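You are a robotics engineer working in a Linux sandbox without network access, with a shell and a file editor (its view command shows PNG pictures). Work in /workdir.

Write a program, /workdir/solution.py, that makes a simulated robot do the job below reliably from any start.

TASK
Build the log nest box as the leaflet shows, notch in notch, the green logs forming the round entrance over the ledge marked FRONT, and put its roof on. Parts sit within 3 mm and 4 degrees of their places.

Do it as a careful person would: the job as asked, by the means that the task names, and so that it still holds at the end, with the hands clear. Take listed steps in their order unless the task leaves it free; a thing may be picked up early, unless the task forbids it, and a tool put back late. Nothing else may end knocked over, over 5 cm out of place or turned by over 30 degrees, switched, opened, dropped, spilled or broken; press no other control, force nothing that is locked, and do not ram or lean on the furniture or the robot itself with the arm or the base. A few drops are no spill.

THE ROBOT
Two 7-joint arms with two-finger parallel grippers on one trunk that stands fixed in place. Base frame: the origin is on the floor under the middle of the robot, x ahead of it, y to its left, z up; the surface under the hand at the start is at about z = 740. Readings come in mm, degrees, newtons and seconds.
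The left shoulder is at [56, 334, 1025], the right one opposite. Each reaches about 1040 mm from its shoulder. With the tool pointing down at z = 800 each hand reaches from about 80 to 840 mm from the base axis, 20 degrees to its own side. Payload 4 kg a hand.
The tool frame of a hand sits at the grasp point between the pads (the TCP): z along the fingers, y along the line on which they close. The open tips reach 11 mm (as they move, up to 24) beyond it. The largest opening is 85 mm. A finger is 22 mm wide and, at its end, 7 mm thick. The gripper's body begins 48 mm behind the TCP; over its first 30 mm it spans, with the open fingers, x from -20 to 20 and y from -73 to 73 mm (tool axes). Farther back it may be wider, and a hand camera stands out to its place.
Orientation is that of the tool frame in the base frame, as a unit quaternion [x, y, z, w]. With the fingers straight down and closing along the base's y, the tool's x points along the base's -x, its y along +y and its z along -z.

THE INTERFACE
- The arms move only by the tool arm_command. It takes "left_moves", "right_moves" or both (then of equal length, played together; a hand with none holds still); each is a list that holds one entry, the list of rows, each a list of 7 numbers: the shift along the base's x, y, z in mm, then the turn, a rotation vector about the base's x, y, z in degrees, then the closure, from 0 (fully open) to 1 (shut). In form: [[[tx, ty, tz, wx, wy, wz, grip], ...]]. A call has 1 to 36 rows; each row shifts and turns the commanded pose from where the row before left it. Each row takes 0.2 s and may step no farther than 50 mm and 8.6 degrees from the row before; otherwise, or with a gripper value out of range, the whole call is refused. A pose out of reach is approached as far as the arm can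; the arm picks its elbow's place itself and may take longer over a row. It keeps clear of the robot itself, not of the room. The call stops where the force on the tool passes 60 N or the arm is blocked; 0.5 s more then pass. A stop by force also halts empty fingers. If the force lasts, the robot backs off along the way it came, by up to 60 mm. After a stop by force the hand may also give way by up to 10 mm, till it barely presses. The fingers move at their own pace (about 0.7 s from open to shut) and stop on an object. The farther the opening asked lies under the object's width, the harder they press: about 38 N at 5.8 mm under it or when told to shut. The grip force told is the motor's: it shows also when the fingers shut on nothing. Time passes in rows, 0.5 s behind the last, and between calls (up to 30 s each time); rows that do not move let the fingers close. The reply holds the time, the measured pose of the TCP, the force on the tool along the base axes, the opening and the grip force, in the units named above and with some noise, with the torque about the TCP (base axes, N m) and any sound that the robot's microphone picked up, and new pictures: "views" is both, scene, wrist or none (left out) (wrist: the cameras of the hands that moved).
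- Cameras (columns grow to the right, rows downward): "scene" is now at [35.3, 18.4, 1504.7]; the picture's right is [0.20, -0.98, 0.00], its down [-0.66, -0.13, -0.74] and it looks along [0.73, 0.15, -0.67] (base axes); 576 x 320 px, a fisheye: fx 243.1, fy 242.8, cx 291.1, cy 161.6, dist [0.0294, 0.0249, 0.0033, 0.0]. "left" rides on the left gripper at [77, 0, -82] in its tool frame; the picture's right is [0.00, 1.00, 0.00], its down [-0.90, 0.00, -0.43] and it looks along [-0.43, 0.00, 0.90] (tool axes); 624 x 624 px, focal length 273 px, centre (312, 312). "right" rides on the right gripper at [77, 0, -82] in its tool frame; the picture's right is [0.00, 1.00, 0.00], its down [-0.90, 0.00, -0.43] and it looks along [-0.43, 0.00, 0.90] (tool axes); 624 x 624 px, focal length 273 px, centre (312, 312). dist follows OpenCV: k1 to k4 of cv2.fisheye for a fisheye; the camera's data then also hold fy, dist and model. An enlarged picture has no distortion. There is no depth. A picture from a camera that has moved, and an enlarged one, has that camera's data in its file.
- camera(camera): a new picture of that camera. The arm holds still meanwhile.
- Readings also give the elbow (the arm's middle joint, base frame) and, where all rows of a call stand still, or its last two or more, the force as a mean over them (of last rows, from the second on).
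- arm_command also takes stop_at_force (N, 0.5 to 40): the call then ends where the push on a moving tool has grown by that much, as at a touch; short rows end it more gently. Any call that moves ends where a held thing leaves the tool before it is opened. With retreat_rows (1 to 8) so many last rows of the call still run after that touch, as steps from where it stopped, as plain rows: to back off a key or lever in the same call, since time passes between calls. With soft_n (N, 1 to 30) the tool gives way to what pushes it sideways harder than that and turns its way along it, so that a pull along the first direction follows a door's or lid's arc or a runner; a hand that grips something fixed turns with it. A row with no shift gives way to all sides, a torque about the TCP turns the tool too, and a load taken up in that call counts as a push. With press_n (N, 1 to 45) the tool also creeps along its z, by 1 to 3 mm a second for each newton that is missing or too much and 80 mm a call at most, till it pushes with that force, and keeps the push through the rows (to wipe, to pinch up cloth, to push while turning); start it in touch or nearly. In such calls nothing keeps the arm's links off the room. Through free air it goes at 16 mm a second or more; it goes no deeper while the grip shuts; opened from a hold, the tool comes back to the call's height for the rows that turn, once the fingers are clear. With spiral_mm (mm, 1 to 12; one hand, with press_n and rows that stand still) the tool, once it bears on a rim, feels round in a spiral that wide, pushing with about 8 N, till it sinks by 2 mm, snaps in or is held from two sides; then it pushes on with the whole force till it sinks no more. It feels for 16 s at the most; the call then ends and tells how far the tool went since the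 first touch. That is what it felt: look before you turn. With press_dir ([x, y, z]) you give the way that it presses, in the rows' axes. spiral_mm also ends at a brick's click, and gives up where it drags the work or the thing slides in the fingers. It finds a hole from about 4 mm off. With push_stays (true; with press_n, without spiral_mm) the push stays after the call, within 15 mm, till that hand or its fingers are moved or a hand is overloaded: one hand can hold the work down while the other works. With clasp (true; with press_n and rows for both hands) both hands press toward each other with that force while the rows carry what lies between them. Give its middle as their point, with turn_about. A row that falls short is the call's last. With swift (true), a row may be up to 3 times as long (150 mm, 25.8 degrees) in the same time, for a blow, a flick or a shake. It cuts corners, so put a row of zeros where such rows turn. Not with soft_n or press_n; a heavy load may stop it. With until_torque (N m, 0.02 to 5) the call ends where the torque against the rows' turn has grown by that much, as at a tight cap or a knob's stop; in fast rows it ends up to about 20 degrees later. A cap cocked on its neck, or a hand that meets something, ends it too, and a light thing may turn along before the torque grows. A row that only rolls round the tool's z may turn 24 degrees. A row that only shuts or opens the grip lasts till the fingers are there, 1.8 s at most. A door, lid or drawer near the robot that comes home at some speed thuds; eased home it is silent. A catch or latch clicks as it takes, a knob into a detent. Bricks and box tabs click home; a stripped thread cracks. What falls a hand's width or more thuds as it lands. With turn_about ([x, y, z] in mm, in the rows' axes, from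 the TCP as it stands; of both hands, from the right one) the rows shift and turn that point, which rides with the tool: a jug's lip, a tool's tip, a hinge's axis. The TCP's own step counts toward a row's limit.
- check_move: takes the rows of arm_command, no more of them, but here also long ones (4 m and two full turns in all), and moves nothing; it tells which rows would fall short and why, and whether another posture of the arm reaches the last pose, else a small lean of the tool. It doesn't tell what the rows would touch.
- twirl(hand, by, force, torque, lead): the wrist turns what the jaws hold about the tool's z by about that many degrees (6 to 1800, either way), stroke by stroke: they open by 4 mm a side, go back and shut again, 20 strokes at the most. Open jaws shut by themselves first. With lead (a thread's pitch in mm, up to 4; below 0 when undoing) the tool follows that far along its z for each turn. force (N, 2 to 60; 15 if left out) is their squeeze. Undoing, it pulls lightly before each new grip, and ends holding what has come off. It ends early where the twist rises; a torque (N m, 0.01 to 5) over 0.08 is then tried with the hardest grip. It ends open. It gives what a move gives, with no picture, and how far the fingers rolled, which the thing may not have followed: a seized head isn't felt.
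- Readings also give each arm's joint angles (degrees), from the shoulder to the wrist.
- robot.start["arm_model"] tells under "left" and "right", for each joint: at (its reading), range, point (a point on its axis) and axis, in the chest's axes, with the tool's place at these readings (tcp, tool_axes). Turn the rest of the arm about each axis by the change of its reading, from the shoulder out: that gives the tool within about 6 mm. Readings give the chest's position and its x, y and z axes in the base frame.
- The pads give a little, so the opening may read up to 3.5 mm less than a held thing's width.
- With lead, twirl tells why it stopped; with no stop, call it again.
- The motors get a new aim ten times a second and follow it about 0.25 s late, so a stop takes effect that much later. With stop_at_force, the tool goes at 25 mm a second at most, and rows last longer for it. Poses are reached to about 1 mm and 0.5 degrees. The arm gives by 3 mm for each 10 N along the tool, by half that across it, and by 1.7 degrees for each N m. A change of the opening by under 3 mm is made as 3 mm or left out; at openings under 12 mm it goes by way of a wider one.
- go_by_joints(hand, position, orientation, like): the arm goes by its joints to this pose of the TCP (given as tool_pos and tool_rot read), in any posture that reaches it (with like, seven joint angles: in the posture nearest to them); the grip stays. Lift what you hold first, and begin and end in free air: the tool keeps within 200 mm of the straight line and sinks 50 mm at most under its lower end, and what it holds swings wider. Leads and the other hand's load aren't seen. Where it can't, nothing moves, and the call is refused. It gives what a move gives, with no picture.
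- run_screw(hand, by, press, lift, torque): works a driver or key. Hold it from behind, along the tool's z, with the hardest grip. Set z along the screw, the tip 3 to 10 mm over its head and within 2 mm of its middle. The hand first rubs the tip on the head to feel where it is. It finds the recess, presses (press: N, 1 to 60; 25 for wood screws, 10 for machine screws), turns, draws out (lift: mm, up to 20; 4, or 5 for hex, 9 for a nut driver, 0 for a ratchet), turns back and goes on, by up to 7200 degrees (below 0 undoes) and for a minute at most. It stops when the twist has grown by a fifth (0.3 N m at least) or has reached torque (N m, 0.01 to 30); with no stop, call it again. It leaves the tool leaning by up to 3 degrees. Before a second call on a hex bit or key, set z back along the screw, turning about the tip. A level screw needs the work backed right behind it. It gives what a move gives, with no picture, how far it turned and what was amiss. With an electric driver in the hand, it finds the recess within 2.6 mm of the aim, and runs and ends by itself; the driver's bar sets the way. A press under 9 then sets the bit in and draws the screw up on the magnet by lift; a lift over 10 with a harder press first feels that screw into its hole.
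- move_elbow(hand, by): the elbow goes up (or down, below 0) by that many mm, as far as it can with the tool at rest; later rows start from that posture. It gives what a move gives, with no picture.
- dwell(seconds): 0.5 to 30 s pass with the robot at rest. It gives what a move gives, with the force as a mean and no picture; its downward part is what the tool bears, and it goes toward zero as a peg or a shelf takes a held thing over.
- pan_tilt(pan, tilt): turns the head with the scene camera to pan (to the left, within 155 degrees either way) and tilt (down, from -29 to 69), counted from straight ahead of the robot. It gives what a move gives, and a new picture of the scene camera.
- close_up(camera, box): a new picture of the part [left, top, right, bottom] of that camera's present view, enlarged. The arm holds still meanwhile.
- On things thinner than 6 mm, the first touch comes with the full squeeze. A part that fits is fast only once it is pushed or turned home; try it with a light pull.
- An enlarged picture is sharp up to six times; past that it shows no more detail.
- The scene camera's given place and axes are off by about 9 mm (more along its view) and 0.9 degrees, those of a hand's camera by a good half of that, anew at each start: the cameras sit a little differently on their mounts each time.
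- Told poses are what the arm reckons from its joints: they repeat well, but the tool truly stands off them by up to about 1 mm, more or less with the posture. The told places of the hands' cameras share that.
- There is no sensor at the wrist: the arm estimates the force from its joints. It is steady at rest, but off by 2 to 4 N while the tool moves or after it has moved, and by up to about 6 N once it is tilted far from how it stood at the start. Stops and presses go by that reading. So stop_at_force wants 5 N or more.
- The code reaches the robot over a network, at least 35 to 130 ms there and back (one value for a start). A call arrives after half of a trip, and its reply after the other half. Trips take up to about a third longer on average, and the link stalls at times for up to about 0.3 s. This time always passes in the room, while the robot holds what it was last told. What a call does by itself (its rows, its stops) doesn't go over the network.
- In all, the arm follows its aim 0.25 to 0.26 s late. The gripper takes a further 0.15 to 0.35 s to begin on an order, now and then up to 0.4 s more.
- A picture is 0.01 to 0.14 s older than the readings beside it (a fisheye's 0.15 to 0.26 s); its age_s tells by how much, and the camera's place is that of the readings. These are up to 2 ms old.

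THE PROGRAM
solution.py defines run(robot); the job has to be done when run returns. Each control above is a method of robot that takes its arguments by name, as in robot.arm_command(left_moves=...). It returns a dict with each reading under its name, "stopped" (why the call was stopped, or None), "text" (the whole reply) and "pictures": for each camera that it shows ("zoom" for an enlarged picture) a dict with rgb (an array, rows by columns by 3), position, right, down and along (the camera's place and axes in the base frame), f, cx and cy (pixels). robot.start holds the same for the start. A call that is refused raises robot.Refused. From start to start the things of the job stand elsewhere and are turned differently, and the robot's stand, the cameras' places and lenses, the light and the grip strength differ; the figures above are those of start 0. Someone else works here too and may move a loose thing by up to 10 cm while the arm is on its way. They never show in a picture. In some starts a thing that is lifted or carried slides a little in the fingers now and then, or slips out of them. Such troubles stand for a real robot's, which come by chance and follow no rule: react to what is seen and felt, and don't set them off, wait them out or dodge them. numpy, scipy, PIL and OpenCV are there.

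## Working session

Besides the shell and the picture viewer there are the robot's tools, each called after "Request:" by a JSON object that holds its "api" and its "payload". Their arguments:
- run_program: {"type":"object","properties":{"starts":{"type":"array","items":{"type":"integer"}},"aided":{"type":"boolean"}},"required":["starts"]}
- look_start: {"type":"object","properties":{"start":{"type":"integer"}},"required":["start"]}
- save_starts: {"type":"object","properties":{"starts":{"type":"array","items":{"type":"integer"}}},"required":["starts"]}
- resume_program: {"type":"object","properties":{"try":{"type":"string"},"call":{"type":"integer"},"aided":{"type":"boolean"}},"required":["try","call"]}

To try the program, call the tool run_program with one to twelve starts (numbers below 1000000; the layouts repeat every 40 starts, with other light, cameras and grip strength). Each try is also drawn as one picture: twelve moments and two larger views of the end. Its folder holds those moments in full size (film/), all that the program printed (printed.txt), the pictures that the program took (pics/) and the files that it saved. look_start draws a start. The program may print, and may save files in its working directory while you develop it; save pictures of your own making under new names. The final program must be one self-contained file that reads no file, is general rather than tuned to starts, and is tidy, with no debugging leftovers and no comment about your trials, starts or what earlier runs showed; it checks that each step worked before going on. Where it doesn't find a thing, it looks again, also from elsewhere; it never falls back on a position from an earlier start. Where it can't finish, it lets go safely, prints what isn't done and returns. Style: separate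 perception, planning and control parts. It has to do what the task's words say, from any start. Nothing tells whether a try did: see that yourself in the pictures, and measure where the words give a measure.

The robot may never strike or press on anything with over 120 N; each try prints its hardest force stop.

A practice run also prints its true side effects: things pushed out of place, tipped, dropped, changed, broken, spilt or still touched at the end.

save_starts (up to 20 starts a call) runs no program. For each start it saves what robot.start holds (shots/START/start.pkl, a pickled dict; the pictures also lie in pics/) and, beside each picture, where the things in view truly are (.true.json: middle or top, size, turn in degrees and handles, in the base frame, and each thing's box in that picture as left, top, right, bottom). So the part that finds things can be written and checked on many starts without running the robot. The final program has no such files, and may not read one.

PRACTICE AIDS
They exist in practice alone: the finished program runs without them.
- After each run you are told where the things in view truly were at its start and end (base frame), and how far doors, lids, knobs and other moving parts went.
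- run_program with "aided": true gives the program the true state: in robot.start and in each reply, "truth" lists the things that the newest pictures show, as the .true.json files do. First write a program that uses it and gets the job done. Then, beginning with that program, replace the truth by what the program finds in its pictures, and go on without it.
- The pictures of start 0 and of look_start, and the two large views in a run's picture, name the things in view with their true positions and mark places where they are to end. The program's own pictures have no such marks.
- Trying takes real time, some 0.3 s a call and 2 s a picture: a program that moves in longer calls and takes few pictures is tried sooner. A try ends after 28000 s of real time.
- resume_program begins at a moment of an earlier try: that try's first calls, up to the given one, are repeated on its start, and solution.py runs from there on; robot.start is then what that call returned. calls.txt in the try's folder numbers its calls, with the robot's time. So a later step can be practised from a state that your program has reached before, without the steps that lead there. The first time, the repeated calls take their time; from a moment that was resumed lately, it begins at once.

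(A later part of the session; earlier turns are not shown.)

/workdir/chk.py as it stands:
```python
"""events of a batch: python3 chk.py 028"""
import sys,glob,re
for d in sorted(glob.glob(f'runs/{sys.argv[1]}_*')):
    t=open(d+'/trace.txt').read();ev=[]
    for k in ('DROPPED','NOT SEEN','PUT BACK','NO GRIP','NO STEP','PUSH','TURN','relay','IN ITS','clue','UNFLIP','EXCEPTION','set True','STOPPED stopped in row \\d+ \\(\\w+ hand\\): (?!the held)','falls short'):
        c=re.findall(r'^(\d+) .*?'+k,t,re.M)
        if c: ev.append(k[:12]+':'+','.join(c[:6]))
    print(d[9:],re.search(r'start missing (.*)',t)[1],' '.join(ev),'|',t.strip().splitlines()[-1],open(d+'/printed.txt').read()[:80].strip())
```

```bash
cd /workdir; python3 chk.py 029; sed -n 520,1100p /tmp/final_view.py
```

```text
start170 []  | 203 END 369 MB 50 s cpu 
start171 []  | 203 END 368 MB 45 s cpu 
start172 [] NOT SEEN:87 | 235 END 369 MB 53 s cpu 
start173 []  | 199 END 369 MB 48 s cpu 
start174 [] DROPPED:115 TURN:131 | 241 END 368 MB 54 s cpu 
start175 [] set True:41 | 202 END 368 MB 47 s cpu 
start176 []  | 199 END 369 MB 45 s cpu 
start177 [] DROPPED:102,206,228 NOT SEEN:32 TURN:118,135,222,245 | 337 END 369 MB 80 s cpu 
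start178 []  | 220 END 369 MB 53 s cpu 
start179 [] DROPPED:162,199,229,251,297,355 TURN:178,267,314 | 381 END 379 MB 79 s cpu 
        change = np.linalg.norm(colour[:, 6:-4] - colour[:, 4:-6], axis=2)
        self.strength = change / (colour[:, 5:-5].mean(axis=2) + 60)
        self.step = ((warm[:, :-10] - warm[:, 10:]) / 0.35).clip(0, 1) * self.outline[:, None]
        self.inside = (warm[:, :-10] - 0.12) / 0.35

    def shift(self, relative):
        """How far each point lies across its edge for another pose of the shape in the camera."""
        return ((self.view.pixels(apply(relative, self.points)) - self.pixels) * self.normals).sum(axis=-1)

    def nearest_edges(self, shift, spread, against_table):
        """For each point, the offset of the edge near shift, and how much it can be trusted."""
        if against_table:
            evidence = np.minimum(self.strength, 0.6) ** 2 * (0.15 + self.step)
        else:
            evidence = np.minimum(self.strength, 0.25) ** 2 * (0.05 + self.inside)
        evidence = evidence * np.exp(-0.5 * ((self.offsets - shift[:, None]) / spread) ** 2)
        total = evidence.sum(axis=1)
        return (evidence @ self.offsets + 1e-9 * shift) / (total + 1e-9), total / (total + 0.01 * spread)

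    def hits(self):
        """For each point, from 0 to 1, how well it lies on an edge with wood or green behind it."""
        near = np.abs(self.offsets) <= self.offsets[-1] / 3 + 0.01
        peak = self.strength[:, near].max(axis=1)
        sharp = peak / (self.strength[:, ~near].max(axis=1) + 1e-6)
        return (peak / 0.06).clip(0, 1) * ((sharp - 0.7) / 0.3).clip(0, 1) * self.inside[:, near].max(axis=1)


def fit(sights, place, start, prior, radii, against_table=True):
    """Finds the parameters x at which shapes' edges lie best on the pictures' edges.

    sights are (view, shape, obstacles); place(x) gives each sight's pose in its camera's frame;
    prior is how far each parameter is expected to lie from its start.
    """
    start, prior = np.array(start, float), np.array(prior, float)
    x = start.copy()
    for radius in radii:
        poses = place(x)
        probes = [EdgeProbe(view, shape, view.camera @ pose, obstacles, radius, outline_only=radius > 6)
                  for (view, shape, obstacles), pose in zip(sights, poses)]
        slopes = np.array([np.concatenate([p.shift(q) for p, q in zip(probes, place(x + 0.01 * unit))]) / 0.01
                           for unit in np.eye(len(x))]).T
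        bounds = np.cumsum([len(p.points) for p in probes])[:-1]
        change = np.zeros(len(x))
        for spread in np.geomspace(radius / 1.6, max(radius / 4, 0.8), 10):
            found = [probe.nearest_edges(shift, spread, against_table)
                     for probe, shift in zip(probes, np.split(slopes @ change, bounds))]
            offsets, weights = (np.concatenate(column) for column in zip(*found))
            weighted = slopes.T * weights / 4.0
            change = np.linalg.solve(weighted @ slopes + np.diag(prior ** -2.0),
                                     weighted @ offsets - (x - start) / prior ** 2)
        x += change
    return x


def shapes_of(parts):
    return [(part.kind.shape, part.pose) for part in parts]


def locate(views, kind, pose, others, prior, radii=(10, 5, 3), against_table=True):
    """The pose near the given one that fits the views.

    prior is its doubt in shift and turn: along the part, across it and upward.
    """
    axes = frame(pose[:3, 3], heading(pose))

    def moved(x):
        return axes @ twist(x) @ inverse(axes) @ pose

    sights = [(view, kind.shape, shapes_of(others)) for view in views]
    return moved(fit(sights, lambda x: [inverse(view.camera) @ moved(x) for view in views], np.zeros(6),
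                     prior, radii, against_table))


def support(views, kind, pose, others):
    """The share of a part's edges that the views bear out (along or across it, whichever is less).

    It is None where too little of the part is in sight to tell.
    """
    def radius(view):
        return 4.5 if np.linalg.norm(view.camera[:3, 3] - pose[:3, 3]) < 190 else 3

    probes = [EdgeProbe(view, kind.shape, pose, shapes_of(others), radius(view)) for view in views]
    hits = np.concatenate([probe.hits() for probe in probes])
    lengthwise = np.concatenate([probe.lengthwise for probe in probes])
    if min(lengthwise.sum(), (~lengthwise).sum()) < 12:
        return None
    return min(hits[lengthwise].mean(), hits[~lengthwise].mean())


def slide(before, after, kind, pose):
    """How a held part has moved in the fingers between two views, in its own frame; None if it can't be told.

    pose is the part's at the first view. The pictures are compared across the part's edges.
    """
    def standard(profiles):
        profiles = np.sqrt(np.minimum(profiles, 0.25))
        profiles = profiles - profiles.mean(axis=-1, keepdims=True)
        return profiles / np.sqrt((profiles ** 2).sum(axis=-1, keepdims=True) + 0.02)

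    reach = 24
    after = copy.copy(after)
    after.camera, after.tool, after.gripper = before.camera, before.tool, before.gripper
    was, now = EdgeProbe(before, kind.shape, pose, [], 4), EdgeProbe(after, kind.shape, pose, [], 4 + reach)
    pattern = standard(was.strength)
    likeness = np.einsum("ik,isk->is", pattern, standard(sliding_window_view(now.strength, len(was.offsets), axis=1)))
    weights = 1 / np.where(was.lengthwise, was.lengthwise.sum(), (~was.lengthwise).sum())
    weights /= weights @ (pattern ** 2).sum(axis=1)
    best = np.zeros(3)
    for steps in (box(range(-6, 7), range(-16, 3), range(-6, 7)), box(*[np.linspace(-1, 1, 9)] * 3)):
        trials = best + steps
        moves = np.array([frame((x, 0, z), pitch=pitch) for x, z, pitch in trials])
        columns = 2 * (was.shift(inverse(before.camera) @ pose @ moves) + reach)
        scores = sample(np.float32(likeness), np.stack(np.broadcast_arrays(columns, range(len(weights))), axis=-1))
        scores = scores @ weights - 0.02 * np.abs(trials[:, ::2]).sum(axis=1)
        best = trials[scores.argmax()]
    return frame((best[0], 0, best[1]), pitch=best[2]) if scores.max() > 0.4 else None


ON_TABLE = (6, 6, 0.01, 0.01, 0.01, 4)
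IN_PLACE = (1, 1, 1, 1, 1, 1)
ASTRAY = (3, 2, 2, 6, 2, 2)


class TableMap:
    """What stands on the table, from above: a cell is free if any view sees the table through it."""

    CELL = 3.0
    XS, YS = np.arange(360, 1030, CELL), np.arange(-720, 720, CELL)

    def __init__(self, views):
        self.views = views
        self.clear = [self.clear_pixels(view) for view in views]
        self.levels = {}

    @staticmethod
    def clear_pixels(view):
        """1 where the gripper doesn't block a view, else 0."""
        height, width = view.warmth.shape
        grid = np.stack(np.meshgrid(np.arange(4, width, 8), np.arange(4, height, 8)), axis=-1).reshape(-1, 2)
        rays = np.column_stack([(grid - view.centre) / view.focal, np.ones(len(grid))])
        clear = view.sees(apply(view.camera, 300 * rays), border=0).reshape(height // 8, width // 8)
        clear = cv2.erode(clear.astype(np.float32), np.ones((3, 3)), borderValue=0)
        return cv2.resize(clear, (width, height))

    def probe(self, points):
        """How surely each point is filled (nan where no view sees it), and how green it is."""
        filled, green, seen = np.full(points.shape[:-1], np.nan), 0.0, 0
        for view, clear in zip(self.views, self.clear):
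            pixels = view.pixels(apply(inverse(view.camera), points)).clip(-1, 2000)
            valid = sample(clear, pixels) > 0.99
            warm = ((sample(view.warmth, pixels) - 0.15) / 0.25).clip(0, 1)
            filled = np.fmin(filled, np.where(valid, warm, np.nan))
            green = green + valid * (sample(view.redness, pixels) < 0.17)
            seen = seen + valid
        return filled, green / np.maximum(seen, 1)

    def level(self, height):
        """How surely each cell is filled at a height above the table, and how green it is."""
        if height not in self.levels:
            cells = np.stack(np.meshgrid(self.XS, self.YS, [TABLE_Z + height], indexing="ij"), axis=-1)[:, :, 0]
            filled, green = self.probe(cells)
            self.levels[height] = np.nan_to_num(filled, nan=0.3), green
        return self.levels[height]

    def top(self):
        """The space over the table top: a rectangle round all large patches of it that the views show."""
        free = cv2.morphologyEx(np.uint8(self.level(0)[0] < 0.05), cv2.MORPH_OPEN, np.ones((9, 9)))
        _, labels, stats, _ = cv2.connectedComponentsWithStats(free)
        i, j = np.nonzero(free & (stats[labels, cv2.CC_STAT_AREA] * self.CELL ** 2 > 120 ** 2))
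        corners = cv2.boxPoints(cv2.minAreaRect(np.float32([self.XS[i], self.YS[j]]).T))
        return Solid([[(x, y, z) for x, y in corners for z in (0, 2 * TABLE_Z)]])

    def hollowness(self, part):
        """The share of a part's inside through which the table is seen."""
        return (self.probe(apply(part.pose, part.kind.core))[0] < 0.15).mean()

    def plausible(self, part, known, top):
        """Whether a part could be there, with some view showing much of it against the table."""
        def in_the_open(view):
            eye, core = view.camera[:3, 3], apply(part.pose, part.kind.core[::20])
            behind = eye + (core - eye) * (TABLE_Z - eye[2]) / (core[:, 2:] - eye[2])
            return view.sees(behind, shapes_of(known)).mean() > 0.4

        return (top.distance(part.pose[:3, 3]) < -15 and self.hollowness(part) < 0.2 and sunk(part, known) < 0.05
                and any(map(in_the_open, facing(self.views, part.pose))))

    def template(self, outlines, yaw):
        """Weights that add up the cells inside convex outlines, and those in a band round them."""
        outlines = [apply(frame(yaw=yaw), points)[:, 1::-1] / self.CELL for points in outlines]
        half = int(np.abs(np.concatenate(outlines)).max()) + 5
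        inside = np.zeros((2 * half + 1,) * 2, np.uint8)
        for points in outlines:
            cv2.fillConvexPoly(inside, cv2.convexHull(np.int32((points + half) * 16)), 1, shift=4)
        band = cv2.dilate(inside, np.ones((7, 7))) - cv2.dilate(inside, np.ones((3, 3)))
        inside = cv2.erode(inside, np.ones((3, 3)))
        return inside / inside.sum(), band / band.sum()

    def unexplained(self, known):
        """0 for the cells that known parts cover, 1 for the others."""
        cells = np.ones((len(self.XS), len(self.YS)), np.float32)
        for part in known:
            corners = (apply(part.pose, part.kind.skin)[:, 1::-1] - (self.YS[0], self.XS[0])) / self.CELL
            cv2.fillConvexPoly(cells, cv2.convexHull(np.int32(corners * 16)), 0, shift=4)
        return cells

    def candidates(self, kind, known=(), most=30):
        """Poses at which a resting part of this kind may be, the likeliest first."""
        pieces = [points - (0, 0, kind.shape.low[2]) for points in kind.bulk.surfaces(4.0)]
        top = np.concatenate(pieces)[:, 2].max()
        yaws = np.arange(-88, 92 if kind.two_way else 272, 4.0)
        scores = np.zeros((len(yaws), len(self.XS), len(self.YS)), np.float32)
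        for height in [10, int(0.7 * top)] if top > 50 else [10]:
            filled, green = self.level(height)
            filled = filled * self.unexplained(known)
            own = filled * (green if kind.green else 1 - green)
            outlines = [points[points[:, 2] >= height] for points in pieces if points[:, 2].max() >= height]
            for score, yaw in zip(scores, yaws):
                inside, band = self.template(outlines, yaw)
                score += cv2.filter2D(own, -1, inside) - (cv2.filter2D(filled, -1, band) if height == 10 else 1)
        best, best_yaw = scores.max(axis=0), scores.argmax(axis=0)
        peaks = np.argwhere((best == cv2.dilate(best, np.ones((11, 11)))) & (best > 0.35))
        peaks = sorted(peaks, key=lambda cell: -best[tuple(cell)])[:most]
        return [resting(kind, self.XS[i], self.YS[j], yaws[best_yaw[i, j]]) for i, j in peaks]


def sunk(part, known):
    """The share of a part's inside that would lie in the table or in known parts."""
    core = apply(part.pose, part.kind.core[::7])
    inside = [other.kind.shape.distance(apply(inverse(other.pose), core)) < -1.5 for other in known
              if distance(other.pose, part.pose) < 220]
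    return np.any([core[:, 2] < TABLE_Z - 1.5, *inside], axis=0).mean()


def facing(views, pose, most=4):
    """The views that see a place best."""
    def slant(view):
        sight = pose[:3, 3] - view.camera[:3, 3]
        return np.linalg.norm(sight) ** 2 / -sight[2]

    return sorted((view for view in views if view.sees(pose[None, :3, 3])[0]), key=slant)[:most]


def still_needed(needed, parts):
    """The needed kinds that are left when each part has met one need, of its own kind if it can."""
    left = list(needed)
    for part in sorted(parts, key=lambda part: part.kind not in needed):
        if same := [kind for kind in left if kind.stock == part.kind.stock]:
            left.remove(part.kind if part.kind in same else same[0])
    return left


def lying_ways(kinds):
    """All kinds that these parts can be, as they may lie."""
    return [kind for kind in KINDS if any(kind.stock == other.stock for other in kinds)]


def rate_guesses(table, guesses, known, top, habit=0.0):
    """(rating, part) for the parts that rest where the guesses are; one that is right at its guess gains habit."""
    def rate(kind, pose):
        views = facing(table.views, pose, 3)
        part = Part(kind, locate(views, kind, pose, known, ON_TABLE, (8, 5, 3)))
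        rating = (support(views, kind, part.pose, known) or 0.0) - 10 * table.hollowness(part)
        return (rating + habit * (distance(pose, part.pose) < 3)) * table.plausible(part, known, top), part

    rated = []
    for part in guesses:
        if table.plausible(part, known, top):
            rated.append(rate(part.kind, part.pose))
            if rated[-1][0] < 0.6:
                starts = [part.pose @ frame((along, 0, 0)) for along in (-18, 18)]
                rated += [rate(part.kind, start) for start in starts if facing(table.views, start)]
    return rated


def choose(rated, least, needed):
    """The best of the rated parts that are needed and could all be there together; upright ones are likelier."""
    chosen = []
    while True:
        left = still_needed(needed, chosen)
        rated = [(rating, part) for rating, part in rated if rating > least and part.kind in lying_ways(left)
< truncated lines 292-306 >
...lying_ways(left) for pose in table.candidates(kind, present)]
        rated = rate_guesses(table, former, present, top, habit=0.2) + rate_guesses(table, guesses, present, top)
        found += choose(rated, bar, left)
    return found


def find_clues(table, needed, known, top):
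    """Places, well apart, at which something like a needed part is seen."""
    clues = []
    for kind in lying_ways(needed):
        for pose in table.candidates(kind, known):
            if all(distance(pose, clue) > 100 for clue in clues) and table.plausible(Part(kind, pose), known, top):
                clues.append(pose)
    return clues


def texture(view):
    """A view's fine shading, evened out in contrast."""
    shade = cv2.GaussianBlur(np.log(view.rgb + np.float32(15)).mean(axis=2), (0, 0), 0.7)
    shade -= cv2.GaussianBlur(shade, (0, 0), 2.5)
    return shade / np.sqrt(cv2.GaussianBlur(shade ** 2, (0, 0), 2.5) + 0.006 ** 2)


def depth_map(view, mates):
    """For each pixel the depth at which its texture recurs in views from a little to the side; nan if unclear."""
    lens = np.array([[view.focal, 0, view.centre[0]], [0, view.focal, view.centre[1]], [0, 0, 1]])
    own, others = texture(view), [(texture(mate), inverse(mate.camera) @ view.camera) for mate in mates]
    nearnesses = np.linspace(1 / 450, 1 / 80, 110)
    costs = np.zeros((*own.shape, len(nearnesses)), np.uint8)
    for (other, relative), (layer, nearness) in itertools.product(others, enumerate(nearnesses)):
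        warp = lens @ (relative[:3, :3] + np.outer(relative[:3, 3], (0, 0, nearness))) @ inverse(lens)
        gap = own - cv2.warpPerspective(other, warp, own.shape[::-1], flags=cv2.INTER_LINEAR | cv2.WARP_INVERSE_MAP)
        costs[..., layer] += np.uint8(cv2.GaussianBlur(np.minimum(gap ** 2, 2), (0, 0), 2.2) * 127 / len(mates))
    best = costs.argmin(axis=2).clip(3, len(nearnesses) - 4)
    dip = best[..., None] + np.arange(-3, 4)
    before, least, after = np.moveaxis(np.float32(np.take_along_axis(costs, dip[..., 2:5], 2)), 2, 0)
    layers = best + ((before - after) / 2 / (before + after - 2 * least).clip(1)).clip(-1, 1)
    np.put_along_axis(costs, dip, 255, 2)
    layers = cv2.filterSpeckles(np.int16(16 * layers * (least < 0.65 * costs.min(axis=2))), 0, 60, 12)[0] / 16
    return np.where(layers > 0, 1 / np.interp(layers, range(len(nearnesses)), nearnesses), np.nan)


class Relief:
    """Points on the parts round a place, from groups of views that were taken side by side."""

    def __init__(self, groups, place, top):
        rows = []
        for view, *mates in groups:
            depth = depth_map(view, mates)
            down, right = np.nonzero(np.isfinite(depth) & (view.warmth > 0.35))
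            rays = np.column_stack([(np.column_stack([right, down]) - view.centre) / view.focal, np.ones(len(down))])
            seen = np.column_stack([apply(view.camera, rays * depth[down, right, None]), view.redness[down, right],
                                    np.broadcast_to(view.camera[:3, 3], rays.shape)])
            rows.append(thinned(seen, (3, 3, 3, np.inf, 1, 1, 1)))
        rows = np.concatenate(rows)
        self.rows = rows[(np.linalg.norm(rows[:, :2] - place[:2, 3], axis=1) < 240) & (rows[:, 2] > TABLE_Z + 3)
                         & (top.distance(rows[:, :3]) < 0)]

    def leave_out(self, part):
        """Forgets the points that lie on a known part."""
        solid = part.kind.shape if part.kind is ROOF else part.kind.bulk
        self.rows = self.rows[solid.distance(apply(inverse(part.pose), self.rows[:, :3])) > 4]

    def of_colour(self, kind, most):
        """A fair sample of the points that have a kind's colour, and how many points each stands for."""
        rows = self.rows[(self.rows[:, 3] < 0.17) == kind.green]
        step = len(rows) // most + 1
        return rows[::step], step

    @staticmethod
    def match(kind, poses, rows, spread):
        """For each pose and point, in the part's frame: the point, its nearest facet, and how well they agree."""
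        tree, normals = kind.shape.facets
        points, eyes = apply(inverse(poses), rows[:, :3]), apply(inverse(poses), rows[:, 4:])
        gaps, nearest = tree.query(points, distance_upper_bound=3 * spread)
        nearest %= tree.n
        in_sight = ((eyes - points) * normals[nearest]).sum(axis=-1) > 0
        return points, tree.data[nearest], normals[nearest], np.exp(-0.5 * (gaps / spread) ** 2) * in_sight

    def area(self, part):
        """How many of the points a part would account for."""
        rows, step = self.of_colour(part.kind, 2000)
        return step * self.match(part.kind, part.pose, rows, 2.5)[3].sum()

    def candidates(self, kind, count=400):
        """Poses at which a part would account for many of the points: random ones, drawn onto the points."""
        rows, _ = self.of_colour(kind, 400)
        if len(rows) < 100:
            return []
        chance = np.random.default_rng(len(self.rows))
        near = np.linalg.norm(rows[:, :3] - chance.choice(rows[:, :3], count)[:, None], axis=2) < 70
        poses = twist(np.hstack([near @ rows[:, :3] / near.sum(axis=1, keepdims=True),
                                 Rotation.random(count, chance).as_rotvec(degrees=True)]))
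        poses = poses @ frame(-kind.core.mean(axis=0))
        for spread in np.geomspace(16, 2.5, 16):
            points, facets, normals, weights = self.match(kind, poses, rows, spread)
            system, pull = np.diag([1, 1, 1, 100, 100, 100.0]), 0
            for way, share in [(normals, 1.0)] + [(np.broadcast_to(unit, points.shape), 0.1) for unit in np.eye(3)]:
                slopes = np.concatenate([way, np.cross(points, way)], axis=2)
                weighted = np.swapaxes(slopes * share * weights[..., None], 1, 2)
                system = system + weighted @ slopes
                pull = pull + weighted @ ((points - facets) * way).sum(axis=2, keepdims=True)
            poses = poses @ twist(np.linalg.solve(system, pull)[..., 0] * np.repeat([1, np.degrees(1)], 3))
            poses = poses[np.argsort(-weights.sum(axis=1))[:int(0.88 * len(poses))]]
        return poses


def rate_strays(relief, table, kind, known):
    """(rating, part) for the ways in which a part of this kind may lie, on the table or not."""
    def merit(part):
        return relief.area(part) * (1 - 4 * table.hollowness(part) - 4 * sunk(part, known))

    def alike(a, b):
        gaps = apply(stances(kind, a.pose), kind.core[::20]) - apply(b.pose, kind.core[::20])
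        return np.abs(gaps).max(axis=(1, 2)).min() < 5

    guesses, rated = [], []
    for part in sorted((Part(kind, pose) for pose in relief.candidates(kind)), key=merit, reverse=True):
        if len(guesses) < 6 and not any(alike(part, other) for other in guesses):
            guesses.append(part)
    for guess in guesses:
        part = Part(kind, locate(table.views, kind, guess.pose, known, ASTRAY, (6, 4, 3), against_table=False))
        edges = support(table.views, kind, part.pose, known) or 0.0
        rated.append((merit(part) * edges * (edges > 0.4), part.righted()))
    return rated


def find_strays(relief, table, needed, known):
    """The needed parts among the points of a relief, however they lie."""
    found = []
    for part in known:
        relief.leave_out(part)
    while left := still_needed(needed, found):
        kinds = {kind.stock: kind for kind in lying_ways(left)[::-1]}.values()
        rated = [pair for kind in kinds for pair in rate_strays(relief, table, kind, known + found)]
        rating, part = max(rated, key=lambda pair: pair[0], default=(0, None))
        if rating < 200:
            break
        if part.lies_at(part.at_rest()):
            part.pose = locate(table.views, part.kind, part.at_rest(), known + found, ON_TABLE, (4, 3))
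        found.append(part)
        relief.leave_out(part)
    return found


def find_base(views):
    """The base's pose, its FRONT ledge told from its other sides by the sills; None if it isn't seen."""
    middle = frame(((BASE.shape.low[0] + BASE.shape.high[0]) / 2, 0, 0))
    rated = []
    for pose, turn in itertools.product(TableMap(views).candidates(BASE, most=2), (0, 90, 180, 270)):
        start = pose @ middle @ frame(yaw=turn) @ inverse(middle)
        for view in facing(views, start, 2):
            found = locate([view], BASE, start, [], (15, 15, 8, 1, 1, 4), (16, 10, 5, 3))
            rated.append((support([view], BASE, found, []) or 0.0, found))
    rating, pose = max(rated, key=lambda pair: pair[0], default=(0.0, None))
    return frame((*pose[:2, 3], TABLE_Z), heading(pose)) if rating > 0.62 else None


def pad_shift(views):
    """How far from their places the open fingers' pads appear, in the camera's axes; None if they aren't seen.

    In the mean of several views the background is a blur and the pads' metal fronts are bright.
    """
    view, (edges, inward) = views[0], pad_fronts()
    shade = cv2.GaussianBlur(np.sqrt(np.mean([view.rgb for view in views], axis=(0, 3), dtype=np.float32)), (0, 0), 0.5)
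    tool = np.mean([inverse(view.camera) @ view.tool for view in views], axis=0)
    inside, outside = apply(tool, edges + 0.5 * inward), apply(tool, edges - 0.5 * inward)
    best = np.zeros(3)
    for reach in (4.0, 0.6):
        trials = best + box(*[np.linspace(-reach, reach, 17)] * 3)
        within, without = (sample(shade, view.pixels(points + trials[:, None])) for points in (inside, outside))
        contrasts = (within - without).mean(axis=1)
        best = trials[contrasts.argmax()]
    return best if contrasts.max() > 1.5 else None


def calibrate(views, base):
    """A hand camera's mount and the base's pose, from views of the base; None if too few bear them out.

    The fingers in the views pin down where the TCP is; the base then tells how the camera is turned about it.
    """
    def mount(x):
        return twist(x[:6]) @ NOMINAL_MOUNT

    def base_pose(x):
        return frame(base[:3, 3] + x[6:9], heading(base) + x[9])

    def place(x):
        return [inverse(view.anchor @ mount(x)) @ base_pose(x) for view in clear]

    def misfit(x):
        gaps = [apply(pose, corners) - apply(clear[view], corners) for pose, view in zip(place(x), clear)]
        return np.concatenate([np.ravel(gaps), 2 * x / prior])

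    corners, prior = BASE.shape.points[::40], np.array([6, 6, 6, 0.7, 0.7, 0.7, 15, 15, 2, 3])
    x, clear = np.zeros(10), {}
    for _ in range(2):
        for view in (view.calibrate(mount(x)) for view in views if view not in clear):
            pose = locate([view], BASE, base_pose(x), [], (15, 15, 10, 1, 1, 2), (20, 14, 9, 5, 3))
            if (support([view], BASE, pose, []) or 0.0) > 0.6:
                clear[view] = inverse(view.camera) @ pose
        x = least_squares(misfit, x, loss="soft_l1").x
    if len(clear) < 5:
        return None
    if (shift := pad_shift([view.calibrate(mount(x)) for view in views])) is not None:
        x[:3], prior[:3] = x[:3] - shift, 0.02
    x = fit([(view, BASE.shape, []) for view in clear], place, x, prior, (5, 5, 3, 3))
    return mount(x), base_pose(x)


# ======================================================================================
# Planning
# ======================================================================================

PITCHES = (0, 10, 20, 30, 38, 45, 52, 60)
LEANS = (0, -3, 3, -6, 6)   # of a part about its length as it is set in, to gain reach
BERTH = 14.0                # the room that travelling keeps
BEHIND = 140.0              # the hands cross the table no farther behind the box's axis than this
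AWKWARD_COST = 8.0          # of a hold at a part's end or by its top
RELAY_COST = 14.0           # of setting a part down on the way and taking it anew
ROOM_ROUND_PART = Solid([box((-85, 85), (-45, 45), (-35, 35))]).surfaces(8.0)[0]


def tool_at(position, yaw=0.0, pitch=0.0):
    """The tool pointing down, its camera toward yaw and its fingers swung that way by pitch."""
    return frame(position, yaw, pitch, 180)


def tool_for_camera(position, yaw, pitch):
    """The tool's pose that puts its camera at a position."""
    return tool_at(position, yaw, pitch) @ frame((-77, 0, 82))


def sag(kind):
    """The room kept under a held part, beside the berth: it may slide down until it leaves the fingertips."""
    return max(kind.shape.high[2] - kind.tip_z - BERTH + 1, 12.0)


class Reach:
    """How comfortably an arm gets its tool to poses, with the elbow up."""

    def __init__(self, start, hand):
        model = start["arm_model"][hand]
        shoulder, elbow, wrist = np.array(model["point"])[[1, 3, 5]]
        self.shoulder = np.array(model["point"][0]) * (1, 1, 0) + (0, 0, shoulder[2]) + start["chest position"]
        self.upper, self.fore = np.linalg.norm(elbow - shoulder), np.linalg.norm(wrist - elbow)
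        self.hand = np.linalg.norm(model["tcp"] - wrist)
        self.side = np.sign(self.shoulder[1])
        self.roll_sign = -np.sign(np.dot(model["axis"][6], np.array(model["tool_axes"])[2]))

    def wrist(self, tool):
        return tool[..., :3, 3] - self.hand * tool[..., :3, 2]

    def azimuth(self, tool):
        """The way from the shoulder to the wrist, seen from above."""
        out = self.wrist(tool) - self.shoulder
        return np.degrees(np.arctan2(out[..., 1], out[..., 0]))

    def posture(self, tool):
        """The reach to spare, the wrist's downward bend and the hand's roll."""
        out = self.wrist(tool) - self.shoulder
        span, level = np.linalg.norm(out, axis=-1), np.linalg.norm(out[..., :2], axis=-1)
        corner = np.arccos(np.clip((self.fore ** 2 + span ** 2 - self.upper ** 2) / (2 * self.fore * span), -1, 1))
        dip = np.arctan2(tool[..., 2, 2], (tool[..., :2, 2] * out[..., :2]).sum(axis=-1) / level)
        roll = wrap(np.degrees(np.arctan2(tool[..., 1, 0], tool[..., 0, 0])) - self.azimuth(tool))
        return self.upper + self.fore - span, np.degrees(np.arctan2(out[..., 2], level) - corner - dip), roll

    def strain(self, tool):
        """0 for an easy pose, more near full stretch or a straight wrist, infinite out of reach."""
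        spare, bend, roll = self.posture(tool)
        strain = ((45 - spare).clip(0) / 14) ** 2 + ((28 - bend).clip(0) / 8) ** 2 + (roll / 150) ** 2
        return np.where((9 < spare) & (spare < 405) & (10 < bend) & (bend < 112) & (abs(roll) < 135), strain, np.inf)

    def eased(self, tool):
        """The pose, drawn in where it is too far and pitched less where the wrist would be straight."""
        for _ in range(30):
            spare, bend, _ = self.posture(tool)
            if spare < 8:
                inward = (self.shoulder - self.wrist(tool)) * (1, 1, 0)
                tool = frame(4 * inward / np.linalg.norm(inward)) @ tool
            elif (bend < 10 or spare > 405) and tool[2, 0] > 0:
                tool = tool @ frame(pitch=3)
            else:
                break
        return tool

    def angles(self, tool):
```

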